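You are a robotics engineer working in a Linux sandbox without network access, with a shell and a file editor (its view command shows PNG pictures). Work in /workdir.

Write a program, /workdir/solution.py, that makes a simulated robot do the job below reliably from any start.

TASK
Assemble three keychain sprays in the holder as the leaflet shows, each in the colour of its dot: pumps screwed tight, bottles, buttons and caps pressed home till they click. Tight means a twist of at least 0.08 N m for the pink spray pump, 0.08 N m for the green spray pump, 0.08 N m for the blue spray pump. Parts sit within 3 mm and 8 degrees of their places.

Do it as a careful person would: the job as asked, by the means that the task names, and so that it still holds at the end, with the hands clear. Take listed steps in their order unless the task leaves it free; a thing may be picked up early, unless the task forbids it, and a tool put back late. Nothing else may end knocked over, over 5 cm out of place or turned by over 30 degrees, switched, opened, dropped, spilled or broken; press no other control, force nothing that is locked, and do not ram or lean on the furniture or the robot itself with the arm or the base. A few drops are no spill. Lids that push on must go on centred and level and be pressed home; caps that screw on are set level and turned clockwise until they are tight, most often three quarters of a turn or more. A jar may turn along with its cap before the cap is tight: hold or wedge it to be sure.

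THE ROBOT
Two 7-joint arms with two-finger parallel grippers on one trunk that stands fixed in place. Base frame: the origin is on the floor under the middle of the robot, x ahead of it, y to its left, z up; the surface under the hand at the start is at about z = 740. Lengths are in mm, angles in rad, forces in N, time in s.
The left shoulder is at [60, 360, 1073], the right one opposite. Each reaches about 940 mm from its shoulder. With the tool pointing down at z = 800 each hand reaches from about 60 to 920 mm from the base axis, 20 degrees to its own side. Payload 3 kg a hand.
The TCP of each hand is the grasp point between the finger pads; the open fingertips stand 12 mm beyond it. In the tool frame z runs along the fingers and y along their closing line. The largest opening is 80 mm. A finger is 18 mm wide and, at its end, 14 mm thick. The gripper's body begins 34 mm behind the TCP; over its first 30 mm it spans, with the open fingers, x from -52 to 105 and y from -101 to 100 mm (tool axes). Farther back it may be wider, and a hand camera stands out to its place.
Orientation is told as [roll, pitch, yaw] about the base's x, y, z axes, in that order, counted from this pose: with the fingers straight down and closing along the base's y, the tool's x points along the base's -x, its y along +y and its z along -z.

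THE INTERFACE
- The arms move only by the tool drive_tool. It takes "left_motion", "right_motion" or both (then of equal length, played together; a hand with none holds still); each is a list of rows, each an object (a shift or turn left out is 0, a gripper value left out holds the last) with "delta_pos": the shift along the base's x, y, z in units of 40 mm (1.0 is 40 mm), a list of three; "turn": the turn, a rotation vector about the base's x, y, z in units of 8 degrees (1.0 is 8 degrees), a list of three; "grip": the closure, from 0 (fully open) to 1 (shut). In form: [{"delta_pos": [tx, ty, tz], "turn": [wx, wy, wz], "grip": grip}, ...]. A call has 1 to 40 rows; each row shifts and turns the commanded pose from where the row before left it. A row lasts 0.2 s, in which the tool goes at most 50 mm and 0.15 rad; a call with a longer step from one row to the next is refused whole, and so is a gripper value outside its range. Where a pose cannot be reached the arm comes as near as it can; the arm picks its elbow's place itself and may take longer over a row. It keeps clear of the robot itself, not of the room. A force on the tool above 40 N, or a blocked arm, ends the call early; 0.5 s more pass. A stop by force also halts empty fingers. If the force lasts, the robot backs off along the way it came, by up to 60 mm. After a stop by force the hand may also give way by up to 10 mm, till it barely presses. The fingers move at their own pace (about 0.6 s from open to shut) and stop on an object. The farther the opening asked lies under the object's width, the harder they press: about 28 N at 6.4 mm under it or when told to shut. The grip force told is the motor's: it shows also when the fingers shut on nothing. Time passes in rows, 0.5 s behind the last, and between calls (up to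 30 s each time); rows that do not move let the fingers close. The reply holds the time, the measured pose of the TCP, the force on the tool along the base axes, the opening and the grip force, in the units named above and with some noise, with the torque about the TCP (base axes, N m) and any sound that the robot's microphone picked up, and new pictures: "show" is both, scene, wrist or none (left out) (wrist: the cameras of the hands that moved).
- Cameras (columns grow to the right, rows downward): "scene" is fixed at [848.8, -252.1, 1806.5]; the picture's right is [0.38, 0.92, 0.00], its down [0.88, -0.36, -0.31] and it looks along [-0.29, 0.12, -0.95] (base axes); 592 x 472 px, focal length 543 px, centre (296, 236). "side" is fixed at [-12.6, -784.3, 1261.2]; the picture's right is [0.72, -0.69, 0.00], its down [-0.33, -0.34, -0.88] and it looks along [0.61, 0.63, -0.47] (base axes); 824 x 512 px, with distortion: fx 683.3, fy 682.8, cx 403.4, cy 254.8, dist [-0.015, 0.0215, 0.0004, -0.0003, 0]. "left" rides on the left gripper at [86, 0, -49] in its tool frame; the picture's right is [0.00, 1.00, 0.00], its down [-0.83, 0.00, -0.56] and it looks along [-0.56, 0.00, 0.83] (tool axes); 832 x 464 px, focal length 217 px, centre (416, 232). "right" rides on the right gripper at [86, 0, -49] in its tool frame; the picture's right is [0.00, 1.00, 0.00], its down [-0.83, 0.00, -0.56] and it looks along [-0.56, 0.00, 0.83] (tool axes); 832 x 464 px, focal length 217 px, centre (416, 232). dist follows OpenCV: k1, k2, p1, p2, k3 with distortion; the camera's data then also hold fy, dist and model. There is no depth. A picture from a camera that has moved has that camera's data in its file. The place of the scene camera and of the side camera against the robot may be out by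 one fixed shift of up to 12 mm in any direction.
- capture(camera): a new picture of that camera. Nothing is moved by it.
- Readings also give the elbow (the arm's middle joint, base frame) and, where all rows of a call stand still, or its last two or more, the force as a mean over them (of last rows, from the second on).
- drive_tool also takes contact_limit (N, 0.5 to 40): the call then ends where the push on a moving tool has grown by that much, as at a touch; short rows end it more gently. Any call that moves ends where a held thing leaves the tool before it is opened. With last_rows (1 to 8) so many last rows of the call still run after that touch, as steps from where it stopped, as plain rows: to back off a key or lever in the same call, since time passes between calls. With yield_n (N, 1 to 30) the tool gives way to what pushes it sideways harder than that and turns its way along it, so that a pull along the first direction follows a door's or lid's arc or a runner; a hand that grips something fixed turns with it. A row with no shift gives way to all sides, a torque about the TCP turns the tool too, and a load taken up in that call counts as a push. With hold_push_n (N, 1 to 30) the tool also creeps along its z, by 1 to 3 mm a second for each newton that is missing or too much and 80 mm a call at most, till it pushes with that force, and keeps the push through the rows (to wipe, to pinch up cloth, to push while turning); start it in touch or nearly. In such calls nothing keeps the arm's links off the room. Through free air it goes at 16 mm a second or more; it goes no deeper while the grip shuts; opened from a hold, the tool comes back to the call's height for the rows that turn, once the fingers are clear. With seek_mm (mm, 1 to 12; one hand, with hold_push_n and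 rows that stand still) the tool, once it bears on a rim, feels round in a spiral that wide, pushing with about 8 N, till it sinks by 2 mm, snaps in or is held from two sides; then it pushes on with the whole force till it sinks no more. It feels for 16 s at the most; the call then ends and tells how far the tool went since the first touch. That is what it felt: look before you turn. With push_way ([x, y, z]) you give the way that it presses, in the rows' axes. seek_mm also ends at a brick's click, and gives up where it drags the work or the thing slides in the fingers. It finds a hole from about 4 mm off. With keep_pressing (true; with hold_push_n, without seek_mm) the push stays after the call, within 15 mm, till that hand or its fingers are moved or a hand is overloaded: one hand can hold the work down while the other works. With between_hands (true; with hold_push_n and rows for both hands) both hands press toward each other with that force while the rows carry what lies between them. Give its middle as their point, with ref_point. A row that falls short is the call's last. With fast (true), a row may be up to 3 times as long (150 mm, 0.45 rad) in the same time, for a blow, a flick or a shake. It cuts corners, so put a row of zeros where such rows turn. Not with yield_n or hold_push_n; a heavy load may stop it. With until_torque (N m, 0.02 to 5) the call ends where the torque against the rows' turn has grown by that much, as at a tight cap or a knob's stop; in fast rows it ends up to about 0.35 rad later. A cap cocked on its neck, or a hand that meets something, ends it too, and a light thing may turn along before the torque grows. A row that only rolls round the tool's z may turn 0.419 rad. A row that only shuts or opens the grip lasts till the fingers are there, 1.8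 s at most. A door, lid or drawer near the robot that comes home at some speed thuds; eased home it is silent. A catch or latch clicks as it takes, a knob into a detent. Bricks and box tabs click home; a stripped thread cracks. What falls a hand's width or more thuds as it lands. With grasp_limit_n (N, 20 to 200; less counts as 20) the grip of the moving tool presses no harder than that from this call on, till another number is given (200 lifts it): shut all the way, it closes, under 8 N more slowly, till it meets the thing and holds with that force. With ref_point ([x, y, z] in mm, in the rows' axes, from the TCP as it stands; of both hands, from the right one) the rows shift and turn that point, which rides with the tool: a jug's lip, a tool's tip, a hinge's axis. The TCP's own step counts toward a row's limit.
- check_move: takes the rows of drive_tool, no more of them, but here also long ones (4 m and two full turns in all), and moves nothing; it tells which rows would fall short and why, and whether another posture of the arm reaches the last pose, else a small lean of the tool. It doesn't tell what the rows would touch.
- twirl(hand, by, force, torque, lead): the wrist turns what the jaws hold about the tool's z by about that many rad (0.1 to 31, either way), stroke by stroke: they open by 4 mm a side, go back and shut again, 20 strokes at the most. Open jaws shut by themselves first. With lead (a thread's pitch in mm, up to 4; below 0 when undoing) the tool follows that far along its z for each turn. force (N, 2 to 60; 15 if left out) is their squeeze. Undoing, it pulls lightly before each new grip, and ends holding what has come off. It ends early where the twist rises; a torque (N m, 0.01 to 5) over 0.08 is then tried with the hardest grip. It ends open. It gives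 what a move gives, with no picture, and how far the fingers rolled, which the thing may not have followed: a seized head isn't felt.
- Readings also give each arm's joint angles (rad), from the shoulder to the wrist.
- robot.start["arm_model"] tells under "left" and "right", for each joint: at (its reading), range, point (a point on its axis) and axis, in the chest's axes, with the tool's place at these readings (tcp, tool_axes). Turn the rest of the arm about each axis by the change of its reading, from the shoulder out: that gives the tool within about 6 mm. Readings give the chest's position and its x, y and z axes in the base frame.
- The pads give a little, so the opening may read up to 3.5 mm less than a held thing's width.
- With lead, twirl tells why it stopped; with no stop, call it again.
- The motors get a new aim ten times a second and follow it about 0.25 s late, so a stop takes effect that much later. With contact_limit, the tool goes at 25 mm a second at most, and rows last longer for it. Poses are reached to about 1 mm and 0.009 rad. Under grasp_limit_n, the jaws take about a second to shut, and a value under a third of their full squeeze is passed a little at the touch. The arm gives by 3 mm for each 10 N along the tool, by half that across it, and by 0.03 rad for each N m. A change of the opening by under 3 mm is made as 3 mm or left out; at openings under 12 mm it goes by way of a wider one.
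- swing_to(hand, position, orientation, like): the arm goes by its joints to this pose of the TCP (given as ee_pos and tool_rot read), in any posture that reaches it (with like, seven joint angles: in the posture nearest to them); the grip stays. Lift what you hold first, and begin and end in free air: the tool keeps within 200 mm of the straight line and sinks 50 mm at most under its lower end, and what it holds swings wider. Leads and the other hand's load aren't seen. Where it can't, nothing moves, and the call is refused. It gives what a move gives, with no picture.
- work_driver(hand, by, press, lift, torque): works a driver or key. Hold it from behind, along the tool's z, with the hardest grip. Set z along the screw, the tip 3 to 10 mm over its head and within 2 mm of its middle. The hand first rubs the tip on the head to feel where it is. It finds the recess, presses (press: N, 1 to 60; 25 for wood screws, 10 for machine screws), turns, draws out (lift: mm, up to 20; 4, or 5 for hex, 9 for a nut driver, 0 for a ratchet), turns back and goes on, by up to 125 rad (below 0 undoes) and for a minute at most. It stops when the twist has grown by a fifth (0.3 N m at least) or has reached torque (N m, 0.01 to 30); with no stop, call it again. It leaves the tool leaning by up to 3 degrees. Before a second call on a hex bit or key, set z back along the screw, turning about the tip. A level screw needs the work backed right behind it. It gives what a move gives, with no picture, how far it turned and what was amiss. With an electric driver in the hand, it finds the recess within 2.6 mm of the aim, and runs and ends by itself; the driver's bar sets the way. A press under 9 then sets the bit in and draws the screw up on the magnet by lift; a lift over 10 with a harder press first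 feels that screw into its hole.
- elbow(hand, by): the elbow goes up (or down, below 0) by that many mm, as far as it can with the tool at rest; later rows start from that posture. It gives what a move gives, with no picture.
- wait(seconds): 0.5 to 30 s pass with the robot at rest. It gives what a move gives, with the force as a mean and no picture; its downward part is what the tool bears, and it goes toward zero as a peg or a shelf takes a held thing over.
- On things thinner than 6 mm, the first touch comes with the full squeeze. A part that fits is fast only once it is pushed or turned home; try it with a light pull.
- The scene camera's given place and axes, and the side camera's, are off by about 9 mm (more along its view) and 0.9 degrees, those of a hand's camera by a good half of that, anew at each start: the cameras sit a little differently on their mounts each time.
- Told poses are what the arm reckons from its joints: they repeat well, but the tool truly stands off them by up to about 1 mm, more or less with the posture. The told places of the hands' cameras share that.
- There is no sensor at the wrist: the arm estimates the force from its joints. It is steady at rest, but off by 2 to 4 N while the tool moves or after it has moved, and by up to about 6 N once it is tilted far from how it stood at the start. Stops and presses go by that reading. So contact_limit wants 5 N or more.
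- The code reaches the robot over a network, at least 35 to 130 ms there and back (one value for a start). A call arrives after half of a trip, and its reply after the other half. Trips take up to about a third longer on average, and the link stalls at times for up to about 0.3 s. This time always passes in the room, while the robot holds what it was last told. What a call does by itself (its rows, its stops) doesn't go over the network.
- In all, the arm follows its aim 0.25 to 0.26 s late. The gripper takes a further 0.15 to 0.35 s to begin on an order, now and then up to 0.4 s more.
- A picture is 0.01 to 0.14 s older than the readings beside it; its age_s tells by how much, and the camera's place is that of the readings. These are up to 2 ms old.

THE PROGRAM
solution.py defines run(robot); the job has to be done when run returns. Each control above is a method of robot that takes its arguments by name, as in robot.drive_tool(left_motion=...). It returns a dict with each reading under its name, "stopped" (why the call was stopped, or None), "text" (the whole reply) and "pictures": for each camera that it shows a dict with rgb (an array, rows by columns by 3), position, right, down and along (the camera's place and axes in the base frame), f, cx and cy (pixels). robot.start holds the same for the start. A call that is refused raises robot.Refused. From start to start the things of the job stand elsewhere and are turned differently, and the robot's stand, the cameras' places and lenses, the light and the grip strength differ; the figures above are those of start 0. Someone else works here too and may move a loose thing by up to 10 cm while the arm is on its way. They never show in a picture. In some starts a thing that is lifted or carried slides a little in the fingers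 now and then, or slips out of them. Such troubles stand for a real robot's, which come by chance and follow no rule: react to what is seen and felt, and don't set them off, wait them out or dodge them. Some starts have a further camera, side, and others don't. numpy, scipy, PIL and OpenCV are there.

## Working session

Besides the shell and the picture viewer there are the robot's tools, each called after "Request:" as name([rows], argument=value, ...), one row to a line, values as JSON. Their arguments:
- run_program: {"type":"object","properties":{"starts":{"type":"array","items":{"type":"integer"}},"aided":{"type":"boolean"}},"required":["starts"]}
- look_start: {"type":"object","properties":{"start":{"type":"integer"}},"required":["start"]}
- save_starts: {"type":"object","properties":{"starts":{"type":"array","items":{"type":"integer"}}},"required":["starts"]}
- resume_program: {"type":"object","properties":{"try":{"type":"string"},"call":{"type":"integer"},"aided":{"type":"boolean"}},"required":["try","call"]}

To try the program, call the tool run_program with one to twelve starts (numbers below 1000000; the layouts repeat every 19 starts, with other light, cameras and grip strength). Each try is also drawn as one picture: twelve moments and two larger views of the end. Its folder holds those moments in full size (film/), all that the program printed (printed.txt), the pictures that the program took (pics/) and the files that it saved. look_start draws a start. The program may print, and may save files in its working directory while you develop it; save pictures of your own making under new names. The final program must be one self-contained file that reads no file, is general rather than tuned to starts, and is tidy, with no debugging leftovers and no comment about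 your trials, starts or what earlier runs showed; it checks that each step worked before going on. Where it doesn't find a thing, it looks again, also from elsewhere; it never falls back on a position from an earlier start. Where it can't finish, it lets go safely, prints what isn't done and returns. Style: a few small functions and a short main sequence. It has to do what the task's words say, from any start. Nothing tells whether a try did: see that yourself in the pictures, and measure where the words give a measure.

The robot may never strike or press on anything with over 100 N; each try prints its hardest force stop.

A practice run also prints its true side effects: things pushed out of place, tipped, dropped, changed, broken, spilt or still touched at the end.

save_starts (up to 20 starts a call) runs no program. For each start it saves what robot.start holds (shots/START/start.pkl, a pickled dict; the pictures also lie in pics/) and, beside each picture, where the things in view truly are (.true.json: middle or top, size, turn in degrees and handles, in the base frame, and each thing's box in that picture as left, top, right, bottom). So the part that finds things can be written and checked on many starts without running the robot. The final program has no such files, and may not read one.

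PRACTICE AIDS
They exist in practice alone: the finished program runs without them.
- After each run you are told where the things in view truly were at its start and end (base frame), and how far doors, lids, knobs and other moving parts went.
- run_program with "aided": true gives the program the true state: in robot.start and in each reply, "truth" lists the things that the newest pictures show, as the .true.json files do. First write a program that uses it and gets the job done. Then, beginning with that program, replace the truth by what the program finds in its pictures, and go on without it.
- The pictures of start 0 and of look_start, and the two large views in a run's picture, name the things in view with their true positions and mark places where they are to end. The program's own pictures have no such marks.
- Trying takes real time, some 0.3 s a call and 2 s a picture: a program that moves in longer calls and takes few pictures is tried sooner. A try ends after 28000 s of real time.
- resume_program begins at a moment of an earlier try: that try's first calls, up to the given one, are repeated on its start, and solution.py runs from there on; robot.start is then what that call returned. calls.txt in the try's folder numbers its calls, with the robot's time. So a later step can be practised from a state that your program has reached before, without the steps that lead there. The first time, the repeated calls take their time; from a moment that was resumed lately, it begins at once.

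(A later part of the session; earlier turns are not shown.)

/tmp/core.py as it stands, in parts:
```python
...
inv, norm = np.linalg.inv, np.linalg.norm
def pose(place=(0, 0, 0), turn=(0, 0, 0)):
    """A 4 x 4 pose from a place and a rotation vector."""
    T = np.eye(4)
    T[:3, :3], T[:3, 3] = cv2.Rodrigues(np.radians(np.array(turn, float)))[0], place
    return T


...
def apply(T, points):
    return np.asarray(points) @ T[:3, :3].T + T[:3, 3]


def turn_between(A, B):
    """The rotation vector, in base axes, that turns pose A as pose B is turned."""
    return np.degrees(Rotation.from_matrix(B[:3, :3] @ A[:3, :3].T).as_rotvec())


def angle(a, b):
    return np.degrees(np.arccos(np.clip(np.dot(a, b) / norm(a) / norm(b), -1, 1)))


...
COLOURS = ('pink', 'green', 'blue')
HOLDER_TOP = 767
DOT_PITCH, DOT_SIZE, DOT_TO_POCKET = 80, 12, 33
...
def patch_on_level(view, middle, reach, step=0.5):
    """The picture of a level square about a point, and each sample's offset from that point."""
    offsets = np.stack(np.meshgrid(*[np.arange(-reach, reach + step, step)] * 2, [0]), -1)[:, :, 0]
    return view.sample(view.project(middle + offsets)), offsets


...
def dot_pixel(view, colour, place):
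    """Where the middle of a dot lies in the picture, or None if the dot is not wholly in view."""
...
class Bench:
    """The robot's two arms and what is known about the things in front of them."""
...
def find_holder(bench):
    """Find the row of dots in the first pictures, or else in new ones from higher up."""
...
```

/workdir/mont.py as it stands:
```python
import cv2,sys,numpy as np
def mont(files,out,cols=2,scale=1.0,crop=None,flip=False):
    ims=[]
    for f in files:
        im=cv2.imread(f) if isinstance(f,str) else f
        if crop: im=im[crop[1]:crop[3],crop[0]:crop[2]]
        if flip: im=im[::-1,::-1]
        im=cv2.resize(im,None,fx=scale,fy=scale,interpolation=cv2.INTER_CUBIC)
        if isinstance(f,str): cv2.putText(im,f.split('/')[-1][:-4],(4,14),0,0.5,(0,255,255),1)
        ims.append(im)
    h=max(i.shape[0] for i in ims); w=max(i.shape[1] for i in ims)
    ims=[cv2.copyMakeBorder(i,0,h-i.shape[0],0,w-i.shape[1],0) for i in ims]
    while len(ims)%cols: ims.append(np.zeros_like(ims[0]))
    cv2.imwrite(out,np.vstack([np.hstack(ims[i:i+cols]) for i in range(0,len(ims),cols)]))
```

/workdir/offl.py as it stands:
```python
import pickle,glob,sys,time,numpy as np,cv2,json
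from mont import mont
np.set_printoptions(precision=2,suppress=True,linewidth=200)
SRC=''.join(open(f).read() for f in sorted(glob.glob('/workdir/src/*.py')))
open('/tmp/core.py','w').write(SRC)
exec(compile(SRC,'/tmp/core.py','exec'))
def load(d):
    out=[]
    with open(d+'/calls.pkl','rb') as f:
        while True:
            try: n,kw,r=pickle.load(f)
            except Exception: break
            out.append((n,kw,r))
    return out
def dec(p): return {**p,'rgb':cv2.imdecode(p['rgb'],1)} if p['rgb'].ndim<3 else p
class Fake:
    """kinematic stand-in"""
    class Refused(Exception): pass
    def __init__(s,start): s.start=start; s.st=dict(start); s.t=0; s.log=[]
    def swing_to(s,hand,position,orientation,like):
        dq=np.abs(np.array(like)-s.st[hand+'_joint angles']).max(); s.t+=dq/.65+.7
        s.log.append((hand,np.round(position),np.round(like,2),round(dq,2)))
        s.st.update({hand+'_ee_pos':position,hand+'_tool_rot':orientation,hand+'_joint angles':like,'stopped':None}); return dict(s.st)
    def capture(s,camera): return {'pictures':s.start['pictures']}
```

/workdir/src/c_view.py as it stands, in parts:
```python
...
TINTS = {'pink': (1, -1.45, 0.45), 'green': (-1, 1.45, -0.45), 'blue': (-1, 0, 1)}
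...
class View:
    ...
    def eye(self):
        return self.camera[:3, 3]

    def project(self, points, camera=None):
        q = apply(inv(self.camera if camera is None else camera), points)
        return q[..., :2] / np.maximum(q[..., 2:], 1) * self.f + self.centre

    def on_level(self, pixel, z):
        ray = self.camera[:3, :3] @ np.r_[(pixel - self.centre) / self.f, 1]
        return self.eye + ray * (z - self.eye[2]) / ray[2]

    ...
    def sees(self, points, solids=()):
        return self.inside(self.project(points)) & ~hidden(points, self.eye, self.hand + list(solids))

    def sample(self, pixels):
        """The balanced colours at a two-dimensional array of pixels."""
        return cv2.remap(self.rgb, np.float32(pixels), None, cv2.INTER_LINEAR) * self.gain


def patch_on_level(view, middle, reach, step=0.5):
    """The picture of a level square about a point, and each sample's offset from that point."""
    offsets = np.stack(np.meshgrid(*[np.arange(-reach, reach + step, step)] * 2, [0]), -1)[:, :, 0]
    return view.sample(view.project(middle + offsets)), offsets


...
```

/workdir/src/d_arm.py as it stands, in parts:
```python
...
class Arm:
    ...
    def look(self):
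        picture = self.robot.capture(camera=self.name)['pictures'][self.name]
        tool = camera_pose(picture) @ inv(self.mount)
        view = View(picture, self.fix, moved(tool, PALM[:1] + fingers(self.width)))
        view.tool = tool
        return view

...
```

Request:
run_program(starts=[19,20,21,22,23,24,25,26,27,28], aided=true)

```text
start 19: the program ran to its end; ended at 43 s after 27 calls; force stops 0; side effects: none; picture: runs/009_start19/film.png
truly, at the start (base frame, mm): pink bottle bumper middle [554.0, 93.0, 759.0], turned -150.0 degrees; pink key ring collar middle [543.0, 301.0, 762.0], turned 180.0 degrees; green bottle bumper middle [605.0, 328.0, 759.0], turned -78.0 degrees; green key ring collar middle [543.0, 161.0, 762.0], turned -180.0 degrees; blue bottle bumper middle [608.0, 238.0, 759.0], turned -13.0 degrees; blue key ring collar middle [543.0, 231.0, 762.0], turned 180.0 degrees; pink mini bottle middle [465.0, 3.0, 764.0], turned -180.0 degrees; pink spray pump middle [556.0, -564.0, 751.0], turned -139.0 degrees; pink spray button middle [559.0, -159.0, 754.0], turned -73.0 degrees; pink dust cap middle [636.0, -436.0, 760.0], turned 125.0 degrees; green mini bottle middle [735.0, 175.0, 765.0], turned -11.0 degrees; green spray pump middle [758.0, -6.0, 760.0], turned -66.0 degrees; green spray button middle [716.0, -453.0, 746.0], turned 178.0 degrees; green dust cap middle [484.0, -381.0, 760.0], turned 144.0 degrees; blue mini bottle middle [682.0, 221.0, 765.0], turned 57.0 degrees; blue spray pump middle [778.0, -345.0, 760.0], turned -47.0 degrees
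truly, at the end (base frame, mm): pink bottle bumper middle [554.0, 93.0, 759.0], turned -150.0 degrees; pink key ring collar middle [543.0, 301.0, 762.0], turned 180.0 degrees; green bottle bumper middle [605.0, 328.0, 759.0], turned -78.0 degrees; green key ring collar middle [543.0, 161.0, 762.0], turned -180.0 degrees; blue bottle bumper middle [608.0, 238.0, 759.0], turned -13.0 degrees; blue key ring collar middle [543.0, 231.0, 762.0], turned 180.0 degrees; pink mini bottle middle [465.0, 3.0, 764.0], turned -180.0 degrees; pink spray pump middle [556.0, -564.0, 751.0], turned -139.0 degrees; pink spray button middle [559.0, -159.0, 754.0], turned -73.0 degrees; pink dust cap middle [636.0, -436.0, 760.0], turned 125.0 degrees; green mini bottle middle [735.0, 175.0, 765.0], turned -11.0 degrees; green spray pump middle [758.0, -6.0, 760.0], turned -66.0 degrees; green spray button middle [716.0, -453.0, 746.0], turned 178.0 degrees; green dust cap middle [484.0, -381.0, 760.0], turned 144.0 degrees; blue mini bottle middle [682.0, 221.0, 765.0], turned 57.0 degrees; blue spray pump middle [778.0, -345.0, 760.0], turned -47.0 degrees
left 6 21.5 (array([ 0.4, -2.4, -3.3]), array([640.2, -43.5, 767. ]))
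right 6 43.4 (array([ 2.2, -1.5, -8.4]), array([641.2, -43.8, 767. ]))
cpu 3.32793988

start 20: the program ran to its end; ended at 44 s after 27 calls; force stops 0; side effects: none; picture: runs/009_start20/film.png
truly, at the start (base frame, mm): pink bottle bumper middle [699.0, 248.0, 759.0], turned 5.0 degrees; pink key ring collar middle [493.0, 301.0, 762.0], turned 180.0 degrees; green bottle bumper middle [611.0, 170.0, 759.0], turned 74.0 degrees; green key ring collar middle [493.0, 161.0, 762.0], turned -180.0 degrees; blue bottle bumper middle [497.0, -107.0, 759.0], turned -64.0 degrees; blue key ring collar middle [493.0, 231.0, 762.0], turned -180.0 degrees; pink mini bottle middle [595.0, 342.0, 765.0], turned 82.0 degrees; pink spray pump middle [433.0, -252.0, 760.0], turned 147.0 degrees; pink spray button middle [652.0, -146.0, 754.0], turned -46.0 degrees; pink dust cap middle [606.0, -257.0, 760.0], turned 151.0 degrees; green mini bottle middle [454.0, 385.0, 757.0], turned 86.0 degrees; green spray pump middle [684.0, -3.0, 760.0], turned 19.0 degrees; green spray button middle [447.0, -430.0, 754.0], turned -158.0 degrees; green dust cap middle [514.0, 15.0, 760.0], turned 93.0 degrees; blue mini bottle middle [529.0, 352.0, 765.0], turned 102.0 degrees; blue spray pump middle [528.0, -264.0, 760.0], turned 26.0 degrees
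truly, at the end (base frame, mm): pink bottle bumper middle [699.0, 248.0, 759.0], turned 5.0 degrees; pink key ring collar middle [493.0, 301.0, 762.0], turned 180.0 degrees; green bottle bumper middle [611.0, 170.0, 759.0], turned 74.0 degrees; green key ring collar middle [493.0, 161.0, 762.0], turned -180.0 degrees; blue bottle bumper middle [497.0, -107.0, 759.0], turned -64.0 degrees; blue key ring collar middle [493.0, 231.0, 762.0], turned -180.0 degrees; pink mini bottle middle [595.0, 342.0, 765.0], turned 82.0 degrees; pink spray pump middle [433.0, -252.0, 760.0], turned 147.0 degrees; pink spray button middle [652.0, -146.0, 754.0], turned -46.0 degrees; pink dust cap middle [606.0, -257.0, 760.0], turned 151.0 degrees; green mini bottle middle [454.0, 385.0, 757.0], turned 86.0 degrees; green spray pump middle [684.0, -3.0, 760.0], turned 19.0 degrees; green spray button middle [447.0, -430.0, 754.0], turned -158.0 degrees; green dust cap middle [514.0, 15.0, 760.0], turned 93.0 degrees; blue mini bottle middle [529.0, 352.0, 765.0], turned 102.0 degrees; blue spray pump middle [528.0, -264.0, 760.0], turned 26.0 degrees
left 6 22.3 (array([ 1.8, -0.5, -2.6]), array([590.4, -44.8, 767. ]))
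right 6 43.5 (array([-0.3,  3.6,  4.6]), array([590.7, -43.5, 767. ]))
cpu 3.000100556

start 21: the program ran to its end; ended at 43 s after 27 calls; force stops 0; side effects: none; picture: runs/009_start21/film.png
truly, at the start (base frame, mm): pink bottle bumper middle [667.0, 210.0, 759.0], turned -160.0 degrees; pink key ring collar middle [543.0, 301.0, 762.0], turned 180.0 degrees; green bottle bumper middle [628.0, 370.0, 756.0], turned 85.0 degrees; green key ring collar middle [543.0, 161.0, 762.0], turned -180.0 degrees; blue bottle bumper middle [468.0, 42.0, 757.0], turned -170.0 degrees; blue key ring collar middle [543.0, 231.0, 762.0], turned 180.0 degrees; pink mini bottle middle [725.0, -63.0, 765.0], turned -176.0 degrees; pink spray pump middle [664.0, -508.0, 751.0], turned 125.0 degrees; pink spray button middle [775.0, -402.0, 746.0], turned -128.0 degrees; pink dust cap middle [656.0, -280.0, 760.0], turned -43.0 degrees; green mini bottle middle [618.0, 300.0, 765.0], turned -173.0 degrees; green spray pump middle [739.0, -451.0, 752.0], turned 164.0 degrees; green spray button middle [668.0, -218.0, 754.0], turned 13.0 degrees; green dust cap middle [531.0, -455.0, 752.0], turned -161.0 degrees; blue mini bottle middle [745.0, 172.0, 765.0], turned 167.0 degrees; blue spray pump middle [498.0, -175.0, 760.0], turned -56.0 degrees
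truly, at the end (base frame, mm): pink bottle bumper middle [667.0, 210.0, 759.0], turned -160.0 degrees; pink key ring collar middle [543.0, 301.0, 762.0], turned 180.0 degrees; green bottle bumper middle [628.0, 370.0, 756.0], turned 85.0 degrees; green key ring collar middle [543.0, 161.0, 762.0], turned -180.0 degrees; blue bottle bumper middle [468.0, 42.0, 757.0], turned -170.0 degrees; blue key ring collar middle [543.0, 231.0, 762.0], turned 180.0 degrees; pink mini bottle middle [725.0, -63.0, 765.0], turned -176.0 degrees; pink spray pump middle [664.0, -508.0, 751.0], turned 125.0 degrees; pink spray button middle [775.0, -402.0, 746.0], turned -128.0 degrees; pink dust cap middle [656.0, -280.0, 760.0], turned -43.0 degrees; green mini bottle middle [618.0, 300.0, 765.0], turned -173.0 degrees; green spray pump middle [739.0, -451.0, 752.0], turned 164.0 degrees; green spray button middle [668.0, -218.0, 754.0], turned 13.0 degrees; green dust cap middle [531.0, -455.0, 752.0], turned -161.0 degrees; blue mini bottle middle [745.0, 172.0, 765.0], turned 167.0 degrees; blue spray pump middle [498.0, -175.0, 760.0], turned -56.0 degrees
left 6 23.2 (array([-0.4,  3.2, -0.3]), array([641.4, -44.9, 767. ]))
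right 6 43.3 (array([3.5, 2.9, 5.5]), array([640.5, -44. , 767. ]))
cpu 3.290995415

start 22: the program ran to its end; ended at 42 s after 27 calls; force stops 0; side effects: none; picture: runs/009_start22/film.png
truly, at the start (base frame, mm): pink bottle bumper middle [489.0, 89.0, 759.0], turned 56.0 degrees; pink key ring collar middle [493.0, 401.0, 762.0], turned -180.0 degrees; green bottle bumper middle [616.0, 413.0, 759.0], turned -76.0 degrees; green key ring collar middle [493.0, 261.0, 762.0], turned -180.0 degrees; blue bottle bumper middle [713.0, 391.0, 759.0], turned -139.0 degrees; blue key ring collar middle [493.0, 331.0, 762.0], turned -180.0 degrees; pink mini bottle middle [706.0, 208.0, 765.0], turned -90.0 degrees; pink spray pump middle [468.0, -99.0, 760.0], turned 40.0 degrees; pink spray button middle [522.0, -246.0, 754.0], turned 99.0 degrees; pink dust cap middle [526.0, -122.0, 760.0], turned 78.0 degrees; green mini bottle middle [438.0, 264.0, 765.0], turned -73.0 degrees; green spray pump middle [701.0, 58.0, 760.0], turned 110.0 degrees; green spray button middle [570.0, -102.0, 754.0], turned -165.0 degrees; green dust cap middle [432.0, 74.0, 760.0], turned -27.0 degrees; blue mini bottle middle [646.0, 257.0, 765.0], turned 102.0 degrees; blue spray pump middle [605.0, -354.0, 752.0], turned 115.0 degrees
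truly, at the end (base frame, mm): pink bottle bumper middle [489.0, 89.0, 759.0], turned 56.0 degrees; pink key ring collar middle [493.0, 401.0, 762.0], turned -180.0 degrees; green bottle bumper middle [616.0, 413.0, 759.0], turned -76.0 degrees; green key ring collar middle [493.0, 261.0, 762.0], turned -180.0 degrees; blue bottle bumper middle [713.0, 391.0, 759.0], turned -139.0 degrees; blue key ring collar middle [493.0, 331.0, 762.0], turned -180.0 degrees; pink mini bottle middle [706.0, 208.0, 765.0], turned -90.0 degrees; pink spray pump middle [468.0, -99.0, 760.0], turned 40.0 degrees; pink spray button middle [522.0, -246.0, 754.0], turned 99.0 degrees; pink dust cap middle [526.0, -122.0, 760.0], turned 78.0 degrees; green mini bottle middle [438.0, 264.0, 765.0], turned -73.0 degrees; green spray pump middle [701.0, 58.0, 760.0], turned 110.0 degrees; green spray button middle [570.0, -102.0, 754.0], turned -165.0 degrees; green dust cap middle [432.0, 74.0, 760.0], turned -27.0 degrees; blue mini bottle middle [646.0, 257.0, 765.0], turned 102.0 degrees; blue spray pump middle [605.0, -354.0, 752.0], turned 115.0 degrees
left 6 21.9 (array([2.4, 3.3, 7.7]), array([590.1,  56. , 767. ]))
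right 6 42.2 (array([-4.8,  3.5,  4.5]), array([590.8,  56.9, 767. ]))
cpu 3.519980164

start 23: the program ran to its end; ended at 43 s after 27 calls; force stops 0; side effects: none; picture: runs/009_start23/film.png
truly, at the start (base frame, mm): pink bottle bumper middle [464.0, 511.0, 758.0], turned -178.0 degrees; pink key ring collar middle [443.0, 451.0, 762.0], turned 180.0 degrees; green bottle bumper middle [630.0, 373.0, 759.0], turned -89.0 degrees; green key ring collar middle [443.0, 311.0, 762.0], turned -180.0 degrees; blue bottle bumper middle [640.0, 293.0, 759.0], turned -100.0 degrees; blue key ring collar middle [443.0, 381.0, 762.0], turned 180.0 degrees; pink mini bottle middle [358.0, 404.0, 761.0], turned -180.0 degrees; pink spray pump middle [634.0, -297.0, 760.0], turned 74.0 degrees; pink spray button middle [376.0, 31.0, 754.0], turned -47.0 degrees; pink dust cap middle [468.0, -321.0, 751.0], turned -10.0 degrees; green mini bottle middle [403.0, 497.0, 765.0], turned -39.0 degrees; green spray pump middle [428.0, -127.0, 760.0], turned 154.0 degrees; green spray button middle [639.0, -31.0, 754.0], turned 52.0 degrees; green dust cap middle [528.0, -129.0, 760.0], turned -40.0 degrees; blue mini bottle middle [617.0, 220.0, 765.0], turned -116.0 degrees; blue spray pump middle [465.0, -2.0, 764.0], turned 161.0 degrees
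truly, at the end (base frame, mm): pink bottle bumper middle [464.0, 511.0, 758.0], turned -178.0 degrees; pink key ring collar middle [443.0, 451.0, 762.0], turned 180.0 degrees; green bottle bumper middle [630.0, 373.0, 759.0], turned -89.0 degrees; green key ring collar middle [443.0, 311.0, 762.0], turned -180.0 degrees; blue bottle bumper middle [640.0, 293.0, 759.0], turned -100.0 degrees; blue key ring collar middle [443.0, 381.0, 762.0], turned 180.0 degrees; pink mini bottle middle [358.0, 404.0, 761.0], turned -180.0 degrees; pink spray pump middle [634.0, -297.0, 760.0], turned 74.0 degrees; pink spray button middle [376.0, 31.0, 754.0], turned -47.0 degrees; pink dust cap middle [468.0, -321.0, 751.0], turned -10.0 degrees; green mini bottle middle [403.0, 497.0, 765.0], turned -39.0 degrees; green spray pump middle [428.0, -127.0, 760.0], turned 154.0 degrees; green spray button middle [639.0, -31.0, 754.0], turned 52.0 degrees; green dust cap middle [528.0, -129.0, 760.0], turned -40.0 degrees; blue mini bottle middle [617.0, 220.0, 765.0], turned -116.0 degrees; blue spray pump middle [465.0, -2.0, 764.0], turned 161.0 degrees
left 6 22.5 (array([-0.3, -1.4,  2.8]), array([542.2, 104.2, 767. ]))
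right 6 42.6 (array([-5.1,  0.9, -1.8]), array([540.7, 105.2, 767. ]))
cpu 3.073055837

start 24: the program ran to its end; ended at 44 s after 27 calls; force stops 0; side effects: none; picture: runs/009_start24/film.png
truly, at the start (base frame, mm): pink bottle bumper middle [628.0, 72.0, 759.0], turned 20.0 degrees; pink key ring collar middle [443.0, 351.0, 762.0], turned -180.0 degrees; green bottle bumper middle [423.0, 79.0, 759.0], turned 52.0 degrees; green key ring collar middle [443.0, 211.0, 762.0], turned -180.0 degrees; blue bottle bumper middle [614.0, -42.0, 759.0], turned -107.0 degrees; blue key ring collar middle [443.0, 281.0, 762.0], turned -180.0 degrees; pink mini bottle middle [409.0, 144.0, 765.0], turned -65.0 degrees; pink spray pump middle [497.0, -277.0, 758.0], turned 0.0 degrees; pink spray button middle [447.0, -71.0, 754.0], turned -26.0 degrees; pink dust cap middle [449.0, -137.0, 760.0], turned 41.0 degrees; green mini bottle middle [639.0, 159.0, 765.0], turned 11.0 degrees; green spray pump middle [567.0, -173.0, 760.0], turned -88.0 degrees; green spray button middle [448.0, -281.0, 754.0], turned -137.0 degrees; green dust cap middle [498.0, -175.0, 760.0], turned -179.0 degrees; blue mini bottle middle [504.0, 194.0, 765.0], turned -164.0 degrees; blue spray pump middle [399.0, -77.0, 760.0], turned -144.0 degrees
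truly, at the end (base frame, mm): pink bottle bumper middle [628.0, 72.0, 759.0], turned 20.0 degrees; pink key ring collar middle [443.0, 351.0, 762.0], turned -180.0 degrees; green bottle bumper middle [423.0, 79.0, 759.0], turned 52.0 degrees; green key ring collar middle [443.0, 211.0, 762.0], turned -180.0 degrees; blue bottle bumper middle [614.0, -42.0, 759.0], turned -107.0 degrees; blue key ring collar middle [443.0, 281.0, 762.0], turned -180.0 degrees; pink mini bottle middle [409.0, 144.0, 765.0], turned -65.0 degrees; pink spray pump middle [497.0, -277.0, 758.0], turned 0.0 degrees; pink spray button middle [447.0, -71.0, 754.0], turned -26.0 degrees; pink dust cap middle [449.0, -137.0, 760.0], turned 41.0 degrees; green mini bottle middle [639.0, 159.0, 765.0], turned 11.0 degrees; green spray pump middle [567.0, -173.0, 760.0], turned -88.0 degrees; green spray button middle [448.0, -281.0, 754.0], turned -137.0 degrees; green dust cap middle [498.0, -175.0, 760.0], turned -179.0 degrees; blue mini bottle middle [504.0, 194.0, 765.0], turned -164.0 degrees; blue spray pump middle [399.0, -77.0, 760.0], turned -144.0 degrees
left 6 22.5 None
right 6 43.6 (array([ 2.6, -2.1, 17.1]), array([541.1,   7. , 767. ]))
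cpu 2.895851725

start 25: the program ran to its end; ended at 43 s after 27 calls; force stops 0; side effects: none; picture: runs/009_start25/film.png
truly, at the start (base frame, mm): pink bottle bumper middle [556.0, -6.0, 759.0], turned 37.0 degrees; pink key ring collar middle [543.0, 301.0, 762.0], turned 180.0 degrees; green bottle bumper middle [640.0, 197.0, 759.0], turned -64.0 degrees; green key ring collar middle [543.0, 161.0, 762.0], turned -180.0 degrees; blue bottle bumper middle [710.0, 49.0, 759.0], turned 171.0 degrees; blue key ring collar middle [543.0, 231.0, 762.0], turned -180.0 degrees; pink mini bottle middle [664.0, 309.0, 765.0], turned -29.0 degrees; pink spray pump middle [473.0, -258.0, 751.0], turned -154.0 degrees; pink spray button middle [754.0, -147.0, 754.0], turned 137.0 degrees; pink dust cap middle [482.0, 53.0, 760.0], turned 77.0 degrees; green mini bottle middle [745.0, -24.0, 765.0], turned -176.0 degrees; green spray pump middle [664.0, -217.0, 760.0], turned -167.0 degrees; green spray button middle [496.0, -122.0, 754.0], turned -62.0 degrees; green dust cap middle [559.0, -206.0, 760.0], turned 72.0 degrees; blue mini bottle middle [736.0, 329.0, 765.0], turned 64.0 degrees; blue spray pump middle [508.0, -408.0, 760.0], turned 32.0 degrees
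truly, at the end (base frame, mm): pink bottle bumper middle [556.0, -6.0, 759.0], turned 37.0 degrees; pink key ring collar middle [543.0, 301.0, 762.0], turned 180.0 degrees; green bottle bumper middle [640.0, 197.0, 759.0], turned -64.0 degrees; green key ring collar middle [543.0, 161.0, 762.0], turned -180.0 degrees; blue bottle bumper middle [710.0, 49.0, 759.0], turned 171.0 degrees; blue key ring collar middle [543.0, 231.0, 762.0], turned -180.0 degrees; pink mini bottle middle [664.0, 309.0, 765.0], turned -29.0 degrees; pink spray pump middle [473.0, -258.0, 751.0], turned -154.0 degrees; pink spray button middle [754.0, -147.0, 754.0], turned 137.0 degrees; pink dust cap middle [482.0, 53.0, 760.0], turned 77.0 degrees; green mini bottle middle [745.0, -24.0, 765.0], turned -176.0 degrees; green spray pump middle [664.0, -217.0, 760.0], turned -167.0 degrees; green spray button middle [496.0, -122.0, 754.0], turned -62.0 degrees; green dust cap middle [559.0, -206.0, 760.0], turned 72.0 degrees; blue mini bottle middle [736.0, 329.0, 765.0], turned 64.0 degrees; blue spray pump middle [508.0, -408.0, 760.0], turned 32.0 degrees
left 6 21.4 (array([ 1. ,  1.4, -3. ]), array([640.6, -45.1, 767. ]))
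right 6 43.0 (array([-1.1, -1.6, -5.5]), array([640.5, -44.4, 767. ]))
cpu 3.343633043

start 26: the program ran to its end; ended at 42 s after 27 calls; force stops 0; side effects: none; picture: runs/009_start26/film.png
truly, at the start (base frame, mm): pink bottle bumper middle [505.0, 35.0, 759.0], turned -149.0 degrees; pink key ring collar middle [493.0, 301.0, 762.0], turned -180.0 degrees; green bottle bumper middle [674.0, 6.0, 759.0], turned 86.0 degrees; green key ring collar middle [493.0, 161.0, 762.0], turned -180.0 degrees; blue bottle bumper middle [439.0, 48.0, 759.0], turned -93.0 degrees; blue key ring collar middle [493.0, 231.0, 762.0], turned -180.0 degrees; pink mini bottle middle [513.0, 99.0, 765.0], turned 19.0 degrees; pink spray pump middle [636.0, -228.0, 760.0], turned 128.0 degrees; pink spray button middle [452.0, -2.0, 754.0], turned 48.0 degrees; pink dust cap middle [697.0, -191.0, 760.0], turned -12.0 degrees; green mini bottle middle [686.0, 96.0, 765.0], turned -13.0 degrees; green spray pump middle [500.0, -22.0, 760.0], turned 129.0 degrees; green spray button middle [476.0, -195.0, 754.0], turned -119.0 degrees; green dust cap middle [515.0, -381.0, 760.0], turned -80.0 degrees; blue mini bottle middle [561.0, 199.0, 765.0], turned -93.0 degrees; blue spray pump middle [677.0, -143.0, 760.0], turned 54.0 degrees
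truly, at the end (base frame, mm): pink bottle bumper middle [505.0, 35.0, 759.0], turned -149.0 degrees; pink key ring collar middle [493.0, 301.0, 762.0], turned -180.0 degrees; green bottle bumper middle [674.0, 6.0, 759.0], turned 86.0 degrees; green key ring collar middle [493.0, 161.0, 762.0], turned -180.0 degrees; blue bottle bumper middle [439.0, 48.0, 759.0], turned -93.0 degrees; blue key ring collar middle [493.0, 231.0, 762.0], turned -180.0 degrees; pink mini bottle middle [513.0, 99.0, 765.0], turned 19.0 degrees; pink spray pump middle [636.0, -228.0, 760.0], turned 128.0 degrees; pink spray button middle [452.0, -2.0, 754.0], turned 48.0 degrees; pink dust cap middle [697.0, -191.0, 760.0], turned -12.0 degrees; green mini bottle middle [686.0, 96.0, 765.0], turned -13.0 degrees; green spray pump middle [500.0, -22.0, 760.0], turned 129.0 degrees; green spray button middle [476.0, -195.0, 754.0], turned -119.0 degrees; green dust cap middle [515.0, -381.0, 760.0], turned -80.0 degrees; blue mini bottle middle [561.0, 199.0, 765.0], turned -93.0 degrees; blue spray pump middle [677.0, -143.0, 760.0], turned 54.0 degrees
left 6 21.6 (array([-2.9, -3.9,  3.4]), array([589.9, -44.2, 767. ]))
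right 6 41.7 (array([0.5, 3. , 8.1]), array([590.6, -43.2, 767. ]))
cpu 3.432535249

start 27: the program ran to its end; ended at 45 s after 27 calls; force stops 0; side effects: none; picture: runs/009_start27/film.png
truly, at the start (base frame, mm): pink bottle bumper middle [727.0, 143.0, 759.0], turned 105.0 degrees; pink key ring collar middle [543.0, 301.0, 762.0], turned -180.0 degrees; green bottle bumper middle [689.0, 270.0, 759.0], turned -15.0 degrees; green key ring collar middle [543.0, 161.0, 762.0], turned -180.0 degrees; blue bottle bumper middle [739.0, -120.0, 759.0], turned 155.0 degrees; blue key ring collar middle [543.0, 231.0, 762.0], turned -180.0 degrees; pink mini bottle middle [478.0, 104.0, 765.0], turned 177.0 degrees; pink spray pump middle [630.0, -436.0, 760.0], turned -85.0 degrees; pink spray button middle [540.0, -195.0, 754.0], turned -9.0 degrees; pink dust cap middle [744.0, -172.0, 760.0], turned 5.0 degrees; green mini bottle middle [482.0, 323.0, 765.0], turned -164.0 degrees; green spray pump middle [549.0, -49.0, 760.0], turned 101.0 degrees; green spray button middle [554.0, -268.0, 754.0], turned 94.0 degrees; green dust cap middle [562.0, -401.0, 760.0], turned 30.0 degrees; blue mini bottle middle [804.0, 304.0, 757.0], turned -17.0 degrees; blue spray pump middle [459.0, -273.0, 751.0], turned -171.0 degrees
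truly, at the end (base frame, mm): pink bottle bumper middle [727.0, 143.0, 759.0], turned 105.0 degrees; pink key ring collar middle [543.0, 301.0, 762.0], turned -180.0 degrees; green bottle bumper middle [689.0, 270.0, 759.0], turned -15.0 degrees; green key ring collar middle [543.0, 161.0, 762.0], turned -180.0 degrees; blue bottle bumper middle [739.0, -120.0, 759.0], turned 155.0 degrees; blue key ring collar middle [543.0, 231.0, 762.0], turned -180.0 degrees; pink mini bottle middle [478.0, 104.0, 765.0], turned 177.0 degrees; pink spray pump middle [630.0, -436.0, 760.0], turned -85.0 degrees; pink spray button middle [540.0, -195.0, 754.0], turned -9.0 degrees; pink dust cap middle [744.0, -172.0, 760.0], turned 5.0 degrees; green mini bottle middle [482.0, 323.0, 765.0], turned -164.0 degrees; green spray pump middle [549.0, -49.0, 760.0], turned 101.0 degrees; green spray button middle [554.0, -268.0, 754.0], turned 94.0 degrees; green dust cap middle [562.0, -401.0, 760.0], turned 30.0 degrees; blue mini bottle middle [804.0, 304.0, 757.0], turned -17.0 degrees; blue spray pump middle [459.0, -273.0, 751.0], turned -171.0 degrees
left 6 23.4 (array([ 3.5, -0.1,  3.7]), array([641.6, -42.7, 767. ]))
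right 6 45.1 (array([-2.4, -3. , -0.3]), array([641.3, -43.7, 767. ]))
cpu 3.459937334

start 28: the program ran to its end; ended at 44 s after 27 calls; force stops 0; side effects: none; picture: runs/009_start28/film.png
truly, at the start (base frame, mm): pink bottle bumper middle [476.0, 415.0, 757.0], turned -174.0 degrees; pink key ring collar middle [493.0, 351.0, 762.0], turned -180.0 degrees; green bottle bumper middle [676.0, 267.0, 759.0], turned -84.0 degrees; green key ring collar middle [493.0, 211.0, 762.0], turned -180.0 degrees; blue bottle bumper middle [657.0, 184.0, 759.0], turned -37.0 degrees; blue key ring collar middle [493.0, 281.0, 762.0], turned -180.0 degrees; pink mini bottle middle [452.0, -31.0, 765.0], turned -137.0 degrees; pink spray pump middle [707.0, -102.0, 760.0], turned 75.0 degrees; pink spray button middle [651.0, -60.0, 754.0], turned 175.0 degrees; pink dust cap middle [443.0, -341.0, 760.0], turned -54.0 degrees; green mini bottle middle [666.0, 35.0, 765.0], turned 32.0 degrees; green spray pump middle [706.0, -34.0, 763.0], turned -172.0 degrees; green spray button middle [541.0, -366.0, 754.0], turned 175.0 degrees; green dust cap middle [662.0, -123.0, 760.0], turned -98.0 degrees; blue mini bottle middle [458.0, 99.0, 765.0], turned 51.0 degrees; blue spray pump middle [362.0, -149.0, 752.0], turned 23.0 degrees
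truly, at the end (base frame, mm): pink bottle bumper middle [476.0, 415.0, 757.0], turned -174.0 degrees; pink key ring collar middle [493.0, 351.0, 762.0], turned -180.0 degrees; green bottle bumper middle [676.0, 267.0, 759.0], turned -84.0 degrees; green key ring collar middle [493.0, 211.0, 762.0], turned -180.0 degrees; blue bottle bumper middle [657.0, 184.0, 759.0], turned -37.0 degrees; blue key ring collar middle [493.0, 281.0, 762.0], turned -180.0 degrees; pink mini bottle middle [452.0, -31.0, 765.0], turned -137.0 degrees; pink spray pump middle [707.0, -102.0, 760.0], turned 75.0 degrees; pink spray button middle [651.0, -60.0, 754.0], turned 175.0 degrees; pink dust cap middle [443.0, -341.0, 760.0], turned -54.0 degrees; green mini bottle middle [666.0, 35.0, 765.0], turned 32.0 degrees; green spray pump middle [706.0, -34.0, 763.0], turned -172.0 degrees; green spray button middle [541.0, -366.0, 754.0], turned 175.0 degrees; green dust cap middle [662.0, -123.0, 760.0], turned -98.0 degrees; blue mini bottle middle [458.0, 99.0, 765.0], turned 51.0 degrees; blue spray pump middle [362.0, -149.0, 752.0], turned 23.0 degrees
left 6 23.8 (array([ 1.5,  3.9, -7. ]), array([591.6,   5.6, 767. ]))
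right 6 43.8 (array([-1. , -2.6,  3.3]), array([590.8,   5.1, 767. ]))
cpu 3.494959298
```

```bash
cd /workdir && cat >> offl.py <<'E'
def truth_of(C):
    T={}
    for n,kw,r in C:
        for t in r.get('truth',[]): T[t['name']]=t
    return T
def survey_of(d):
    """bench with holder, and uncalibrated views per arm"""
    C=load(d); st=dict(C[0][2]); st['pictures']={k:dec(p) for k,p in st['pictures'].items()}
    f=Fake(st); b=Bench(f); find_holder(b); V={'left':[],'right':[]}
    for n,kw,r in C:
        if n=='capture':
            f.capture=lambda camera,r=r:{'pictures':{camera:dec(r['pictures'][camera])}}
            a=b.arms[kw['camera']=='right']; V[a.name].append(a.look())
            if len(V['right'])==6: break
    T=truth_of(C[:28]); H=np.array(T['blue key ring collar']['centre'])+[98,-275,5]
    return b,V,T,H
E
cat > t1.py <<'E'
from offl import *
ims=[]
for s in (24,19,22):
    b,V,T,H=survey_of(f'runs/009_start{s}')
    for h in V:
        print(s,h,b.holder[:3,3]-H)
        for v in V[h]:
            for c in COLOURS:
                X=apply(b.holder,b.dots[c]); rgb,off=patch_on_level(v,X,16); p=dot_pixel(v,c,X)
                im=cv2.resize(np.clip(rgb,0,255).astype(np.uint8)[...,::-1],None,fx=1.5,fy=1.5)
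                cv2.putText(im,'ok' if p is not None else 'X',(2,12),0,.45,(0,255,255)); ims.append(im)
mont(ims,'v/a.png',cols=18)
E
python t1.py
```

```text
24 left [-2.06 15.77  0.  ]
24 right [-2.06 15.77  0.  ]
19 left [2.4  0.85 0.  ]
19 right [2.4  0.85 0.  ]
22 left [-7.12  9.99  0.  ]
22 right [-7.12  9.99  0.  ]
```

View /workdir/v/a.png

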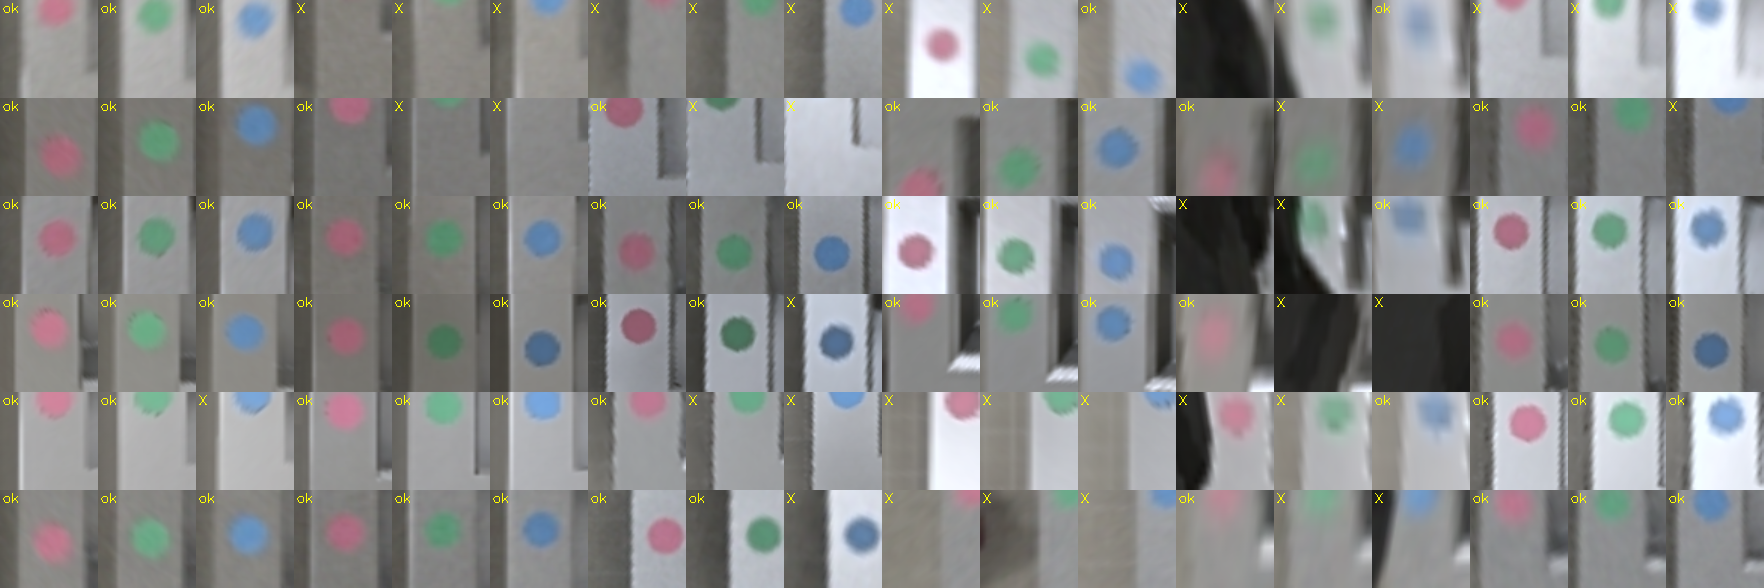

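```bash
cd /workdir && python - <<'E'
s=open('src/c_view.py').read()
a=s.index('def patch_on_level')
s=s[:a]+'''def dot_spots(view, colour):
    """The middles of the dot-sized patches of a colour, taken to lie at the holder's height."""
    _, _, stats, centres = cv2.connectedComponentsWithStats(view.masks[colour].astype(np.uint8))
    spots = []
    for area, pixel in zip(stats[1:, 4], centres[1:]):
        place, right, down = [view.on_level(pixel + d, HOLDER_TOP) for d in ((0, 0), (1, 0), (0, 1))]
        size = np.sqrt(area * norm(np.cross(right - place, down - place)) * 4 / np.pi)
        if area > 5 and 0.6 < size / DOT_SIZE < 1.45 and norm(place[:2]) < 1000:
            spots.append(place)
    return spots


def dot_row(view):
    """The holder's three dots as {colour: place} if the view shows them."""
    rows = []
    for row in product(*[dot_spots(view, colour) for colour in COLOURS]):
        a, b, c = sorted(row, key=lambda place: place[1])
        error = max(abs(norm(a - c) / 2 - DOT_PITCH) / 3, norm((a + c) / 2 - b))
        if error < 2.5 and angle(c - a, (0, 1, 0)) < 20:
            rows.append((error, dict(zip(COLOURS, row))))
    return min(rows, key=lambda row: row[0])[1] if rows else None


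def dot_pixel(view, colour, expected, within):
    """Where the middle of a dot lies in the picture, or None if the dot is not wholly in view."""
    place = min(dot_spots(view, colour), key=lambda spot: norm(spot - expected), default=None)
    if place is None or norm(place - expected) > within:
        return None
    offsets = np.stack(np.meshgrid(*[np.arange(-11, 11.5, 0.5)] * 2, [0]), -1)[:, :, 0]
    out = norm(offsets, axis=-1)
    for _ in range(2):
        tint = view.sample(view.project(place + offsets)) @ TINTS[colour]
        inner, outer = np.median(tint[out < 3.5]), np.median(tint[out > 8.5])
        weight = np.clip(((tint - outer) / max(inner - outer, 1) - 0.2) / 0.6, 0, 1) * (out < 9.5) + 1e-9
        place = place + np.tensordot(weight, offsets) / weight.sum()
    size = np.sqrt(weight.sum() / np.pi)
    if abs(size / DOT_SIZE - 1) < 0.15 and view.sees(place + 0.7 * offsets[::11, ::11].reshape(-1, 3)).all():
        return view.project(place)


def calibrate(views, holder, dots):
    """How a hand camera sits on its mount, and where its arm finds the holder, from views of the dots."""
    def unpack(x):
        return pose(x[:3], x[3:6]), holder @ pose(x[6:9], (0, 0, x[9]))

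    def errors(x):
        fix, found = unpack(x)
        misses = [view.project(apply(found, dots[colour]), view.told @ fix) - pixel for view, colour, pixel in seen]
        return np.r_[np.ravel(misses), x * (0.03, 0.03, 0.02, 0.3, 0.3, 0.3, 0, 0, 1, 0)]

    x = np.zeros(10)
    for within in (35, 6):
        seen = [(view, colour, dot_pixel(view, colour, apply(unpack(x)[1], dots[colour]), within))
                for view in views for colour in COLOURS]
        seen = [entry for entry in seen if entry[2] is not None]
        if len(seen) < 7:
            return None
        x = least_squares(errors, x, loss='soft_l1', f_scale=0.3).x
        for view in views:
            view.camera = view.told @ unpack(x)[0]
    calibrate.info = len(seen), np.sqrt(np.mean(errors(x)[:-10] ** 2))
    return unpack(x)

'''
open('src/c_view.py','w').write(s)
E
cat > t1.py <<'E'
from offl import *
ims=[];A=[]
for s in range(19,29):
    b,V,T,H=survey_of(f'runs/009_start{s}')
    for a in b.arms:
        vs=V[a.name]; fix,hol=calibrate(vs,b.holder,b.dots)
        g=np.array([v.rgb.mean(-1) for v in vs]); m=np.median(g,0)
        P=[]
        for sd in (-1,1):
            uv=vs[0].project(apply(vs[0].tool,[0,sd*47,3])).round().astype(int); w=m[uv[1]-45:uv[1]+45,uv[0]-40:uv[0]+40]
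            lo=np.median(w[40:50,35:45]); hi=np.median(w[:15]); W=np.clip((hi-w)/(hi-lo)*2-0.5,0,1)
            yy,xx=np.mgrid[:90,:80]; c=np.array([(W*xx).sum(),(W*yy).sum()])/W.sum()+uv-[40,45]
            cam=a.mount@fix; r=cam[:3,:3]@np.r_[(c-vs[0].centre)/vs[0].f,1]; P.append(cam[:3,3]+r*(3-cam[2,3])/r[2])
            if a.name=='left' or s<21: ims.append(cv2.resize(w.astype(np.uint8),None,fx=2.5,fy=2.5,interpolation=2))
        P=np.array(P); A.append([P[:,0].mean(),P[:,1].mean(),P[1,1]-P[0,1],P[1,0]-P[0,0]])
        print(s,a.name[0],calibrate.info[0],round(calibrate.info[1],2),fix[:3,3],turn_between(np.eye(4),fix),(hol[:3,3]-H)[:2],round(turn_between(np.eye(4),hol)[2],2),np.array(A[-1]))
print(np.mean(A,0),np.std(A,0))
mont(ims,'v/a.png',cols=8)
E
python t1.py
```

```text
19 l 15 0.15 [ 0.46 -2.82 -3.26] [0.12 0.19 0.47] [-0.85  0.47] -0.11 [ 0.56  0.27 90.61  0.97]
19 r 15 0.15 [ 2.18 -1.49 -8.36] [ 0.14 -0.59  0.13] [0.2 0.2] -0.0 [-0.77  0.31 89.8   0.21]
20 l 15 0.09 [ 1.78  0.12 -2.58] [ 0.46 -0.17 -0.15] [-0.59 -0.8 ] -0.14 [ 0.31 -0.66 89.57 -0.6 ]
20 r 17 0.08 [-0.33  3.53  4.64] [-0.19  0.08 -0.32] [-0.36  0.53] -0.03 [ 1.18  0.24 89.61 -0.18]
21 l 15 0.05 [-0.45  3.15 -0.28] [-0.26  0.44  0.41] [ 0.42 -0.93] -0.08 [-1.01 -1.94 90.76  0.8 ]
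21 r 16 0.1 [3.58 2.94 5.51] [ 0.24 -0.3  -0.21] [-0.51  0.04] 0.02 [ 1.57 -0.46 90.53  1.54]
22 l 16 0.11 [2.41 3.19 7.74] [-0.12 -0.34  0.15] [-0.86 -0.01] 0.05 [ 0.93 -0.69 90.51  0.57]
22 r 17 0.12 [-4.87  3.39  4.52] [-0.34 -0.29 -0.13] [-0.2   0.89] 0.07 [ 1.11  0.66 89.79 -0.11]
23 l 15 0.28 [-0.82 -0.81  2.79] [0.62 0.56 0.27] [ 1.37 -1.82] -0.15 [-0.85 -0.3  89.79 -0.05]
23 r 17 0.1 [-5.15  0.88 -1.82] [-0.05  0.06 -0.86] [-0.35 -0.79] 0.07 [ 1.63 -1.32 88.78  0.5 ]
24 l 14 0.12 [  2.95   0.11 -12.85] [0.01 0.49 0.25] [-0.95 -0.09] 0.03 [ 1.78 -0.55 90.2   0.47]
24 r 16 0.09 [ 2.62 -2.1  17.11] [ 0.01  0.29 -0.02] [0.05 0.95] -0.02 [ 0.88  0.78 90.08  0.06]
25 l 15 0.12 [ 1.16  0.71 -2.95] [-0.37 -0.88 -0.04] [-0.42 -1.12] -0.11 [ 0.56 -1.01 89.71  0.09]
25 r 16 0.09 [-1.18 -1.61 -5.44] [-0.77  0.26  0.13] [-0.47 -0.4 ] 0.1 [ 2.56 -0.76 88.45  0.83]
26 l 15 0.1 [-2.89 -3.47  3.47] [-0.22  0.44  0.31] [-1.09 -0.17] 0.03 [ 0.74 -0.01 89.67 -0.23]
26 r 16 0.14 [0.41 2.95 8.16] [-0.29 -0.24 -0.08] [-0.45  0.79] 0.06 [-0.11 -0.25 90.46  1.18]
27 l 15 0.15 [ 3.34 -0.25  3.67] [ 0.16  0.21 -0.06] [0.65 1.25] 0.01 [-1.08  0.18 90.61  0.88]
27 r 16 0.15 [-2.43 -3.11 -0.27] [-0.   -0.35  0.05] [0.28 0.3 ] 0.04 [-0.09 -0.99 90.17  2.31]
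28 l 15 0.11 [ 1.63  3.43 -6.94] [-0.19  0.48 -0.4 ] [ 0.61 -0.45] 0.01 [-1.23 -1.8  91.06  1.13]
28 r 16 0.15 [-1.13 -2.73  3.41] [-0.33  0.51 -0.57] [-0.25 -1.03] 0.08 [ 1.46 -0.6  90.31 -0.64]
[ 0.51 -0.45 90.02  0.49] [1.06 0.73 0.63 0.72]
```

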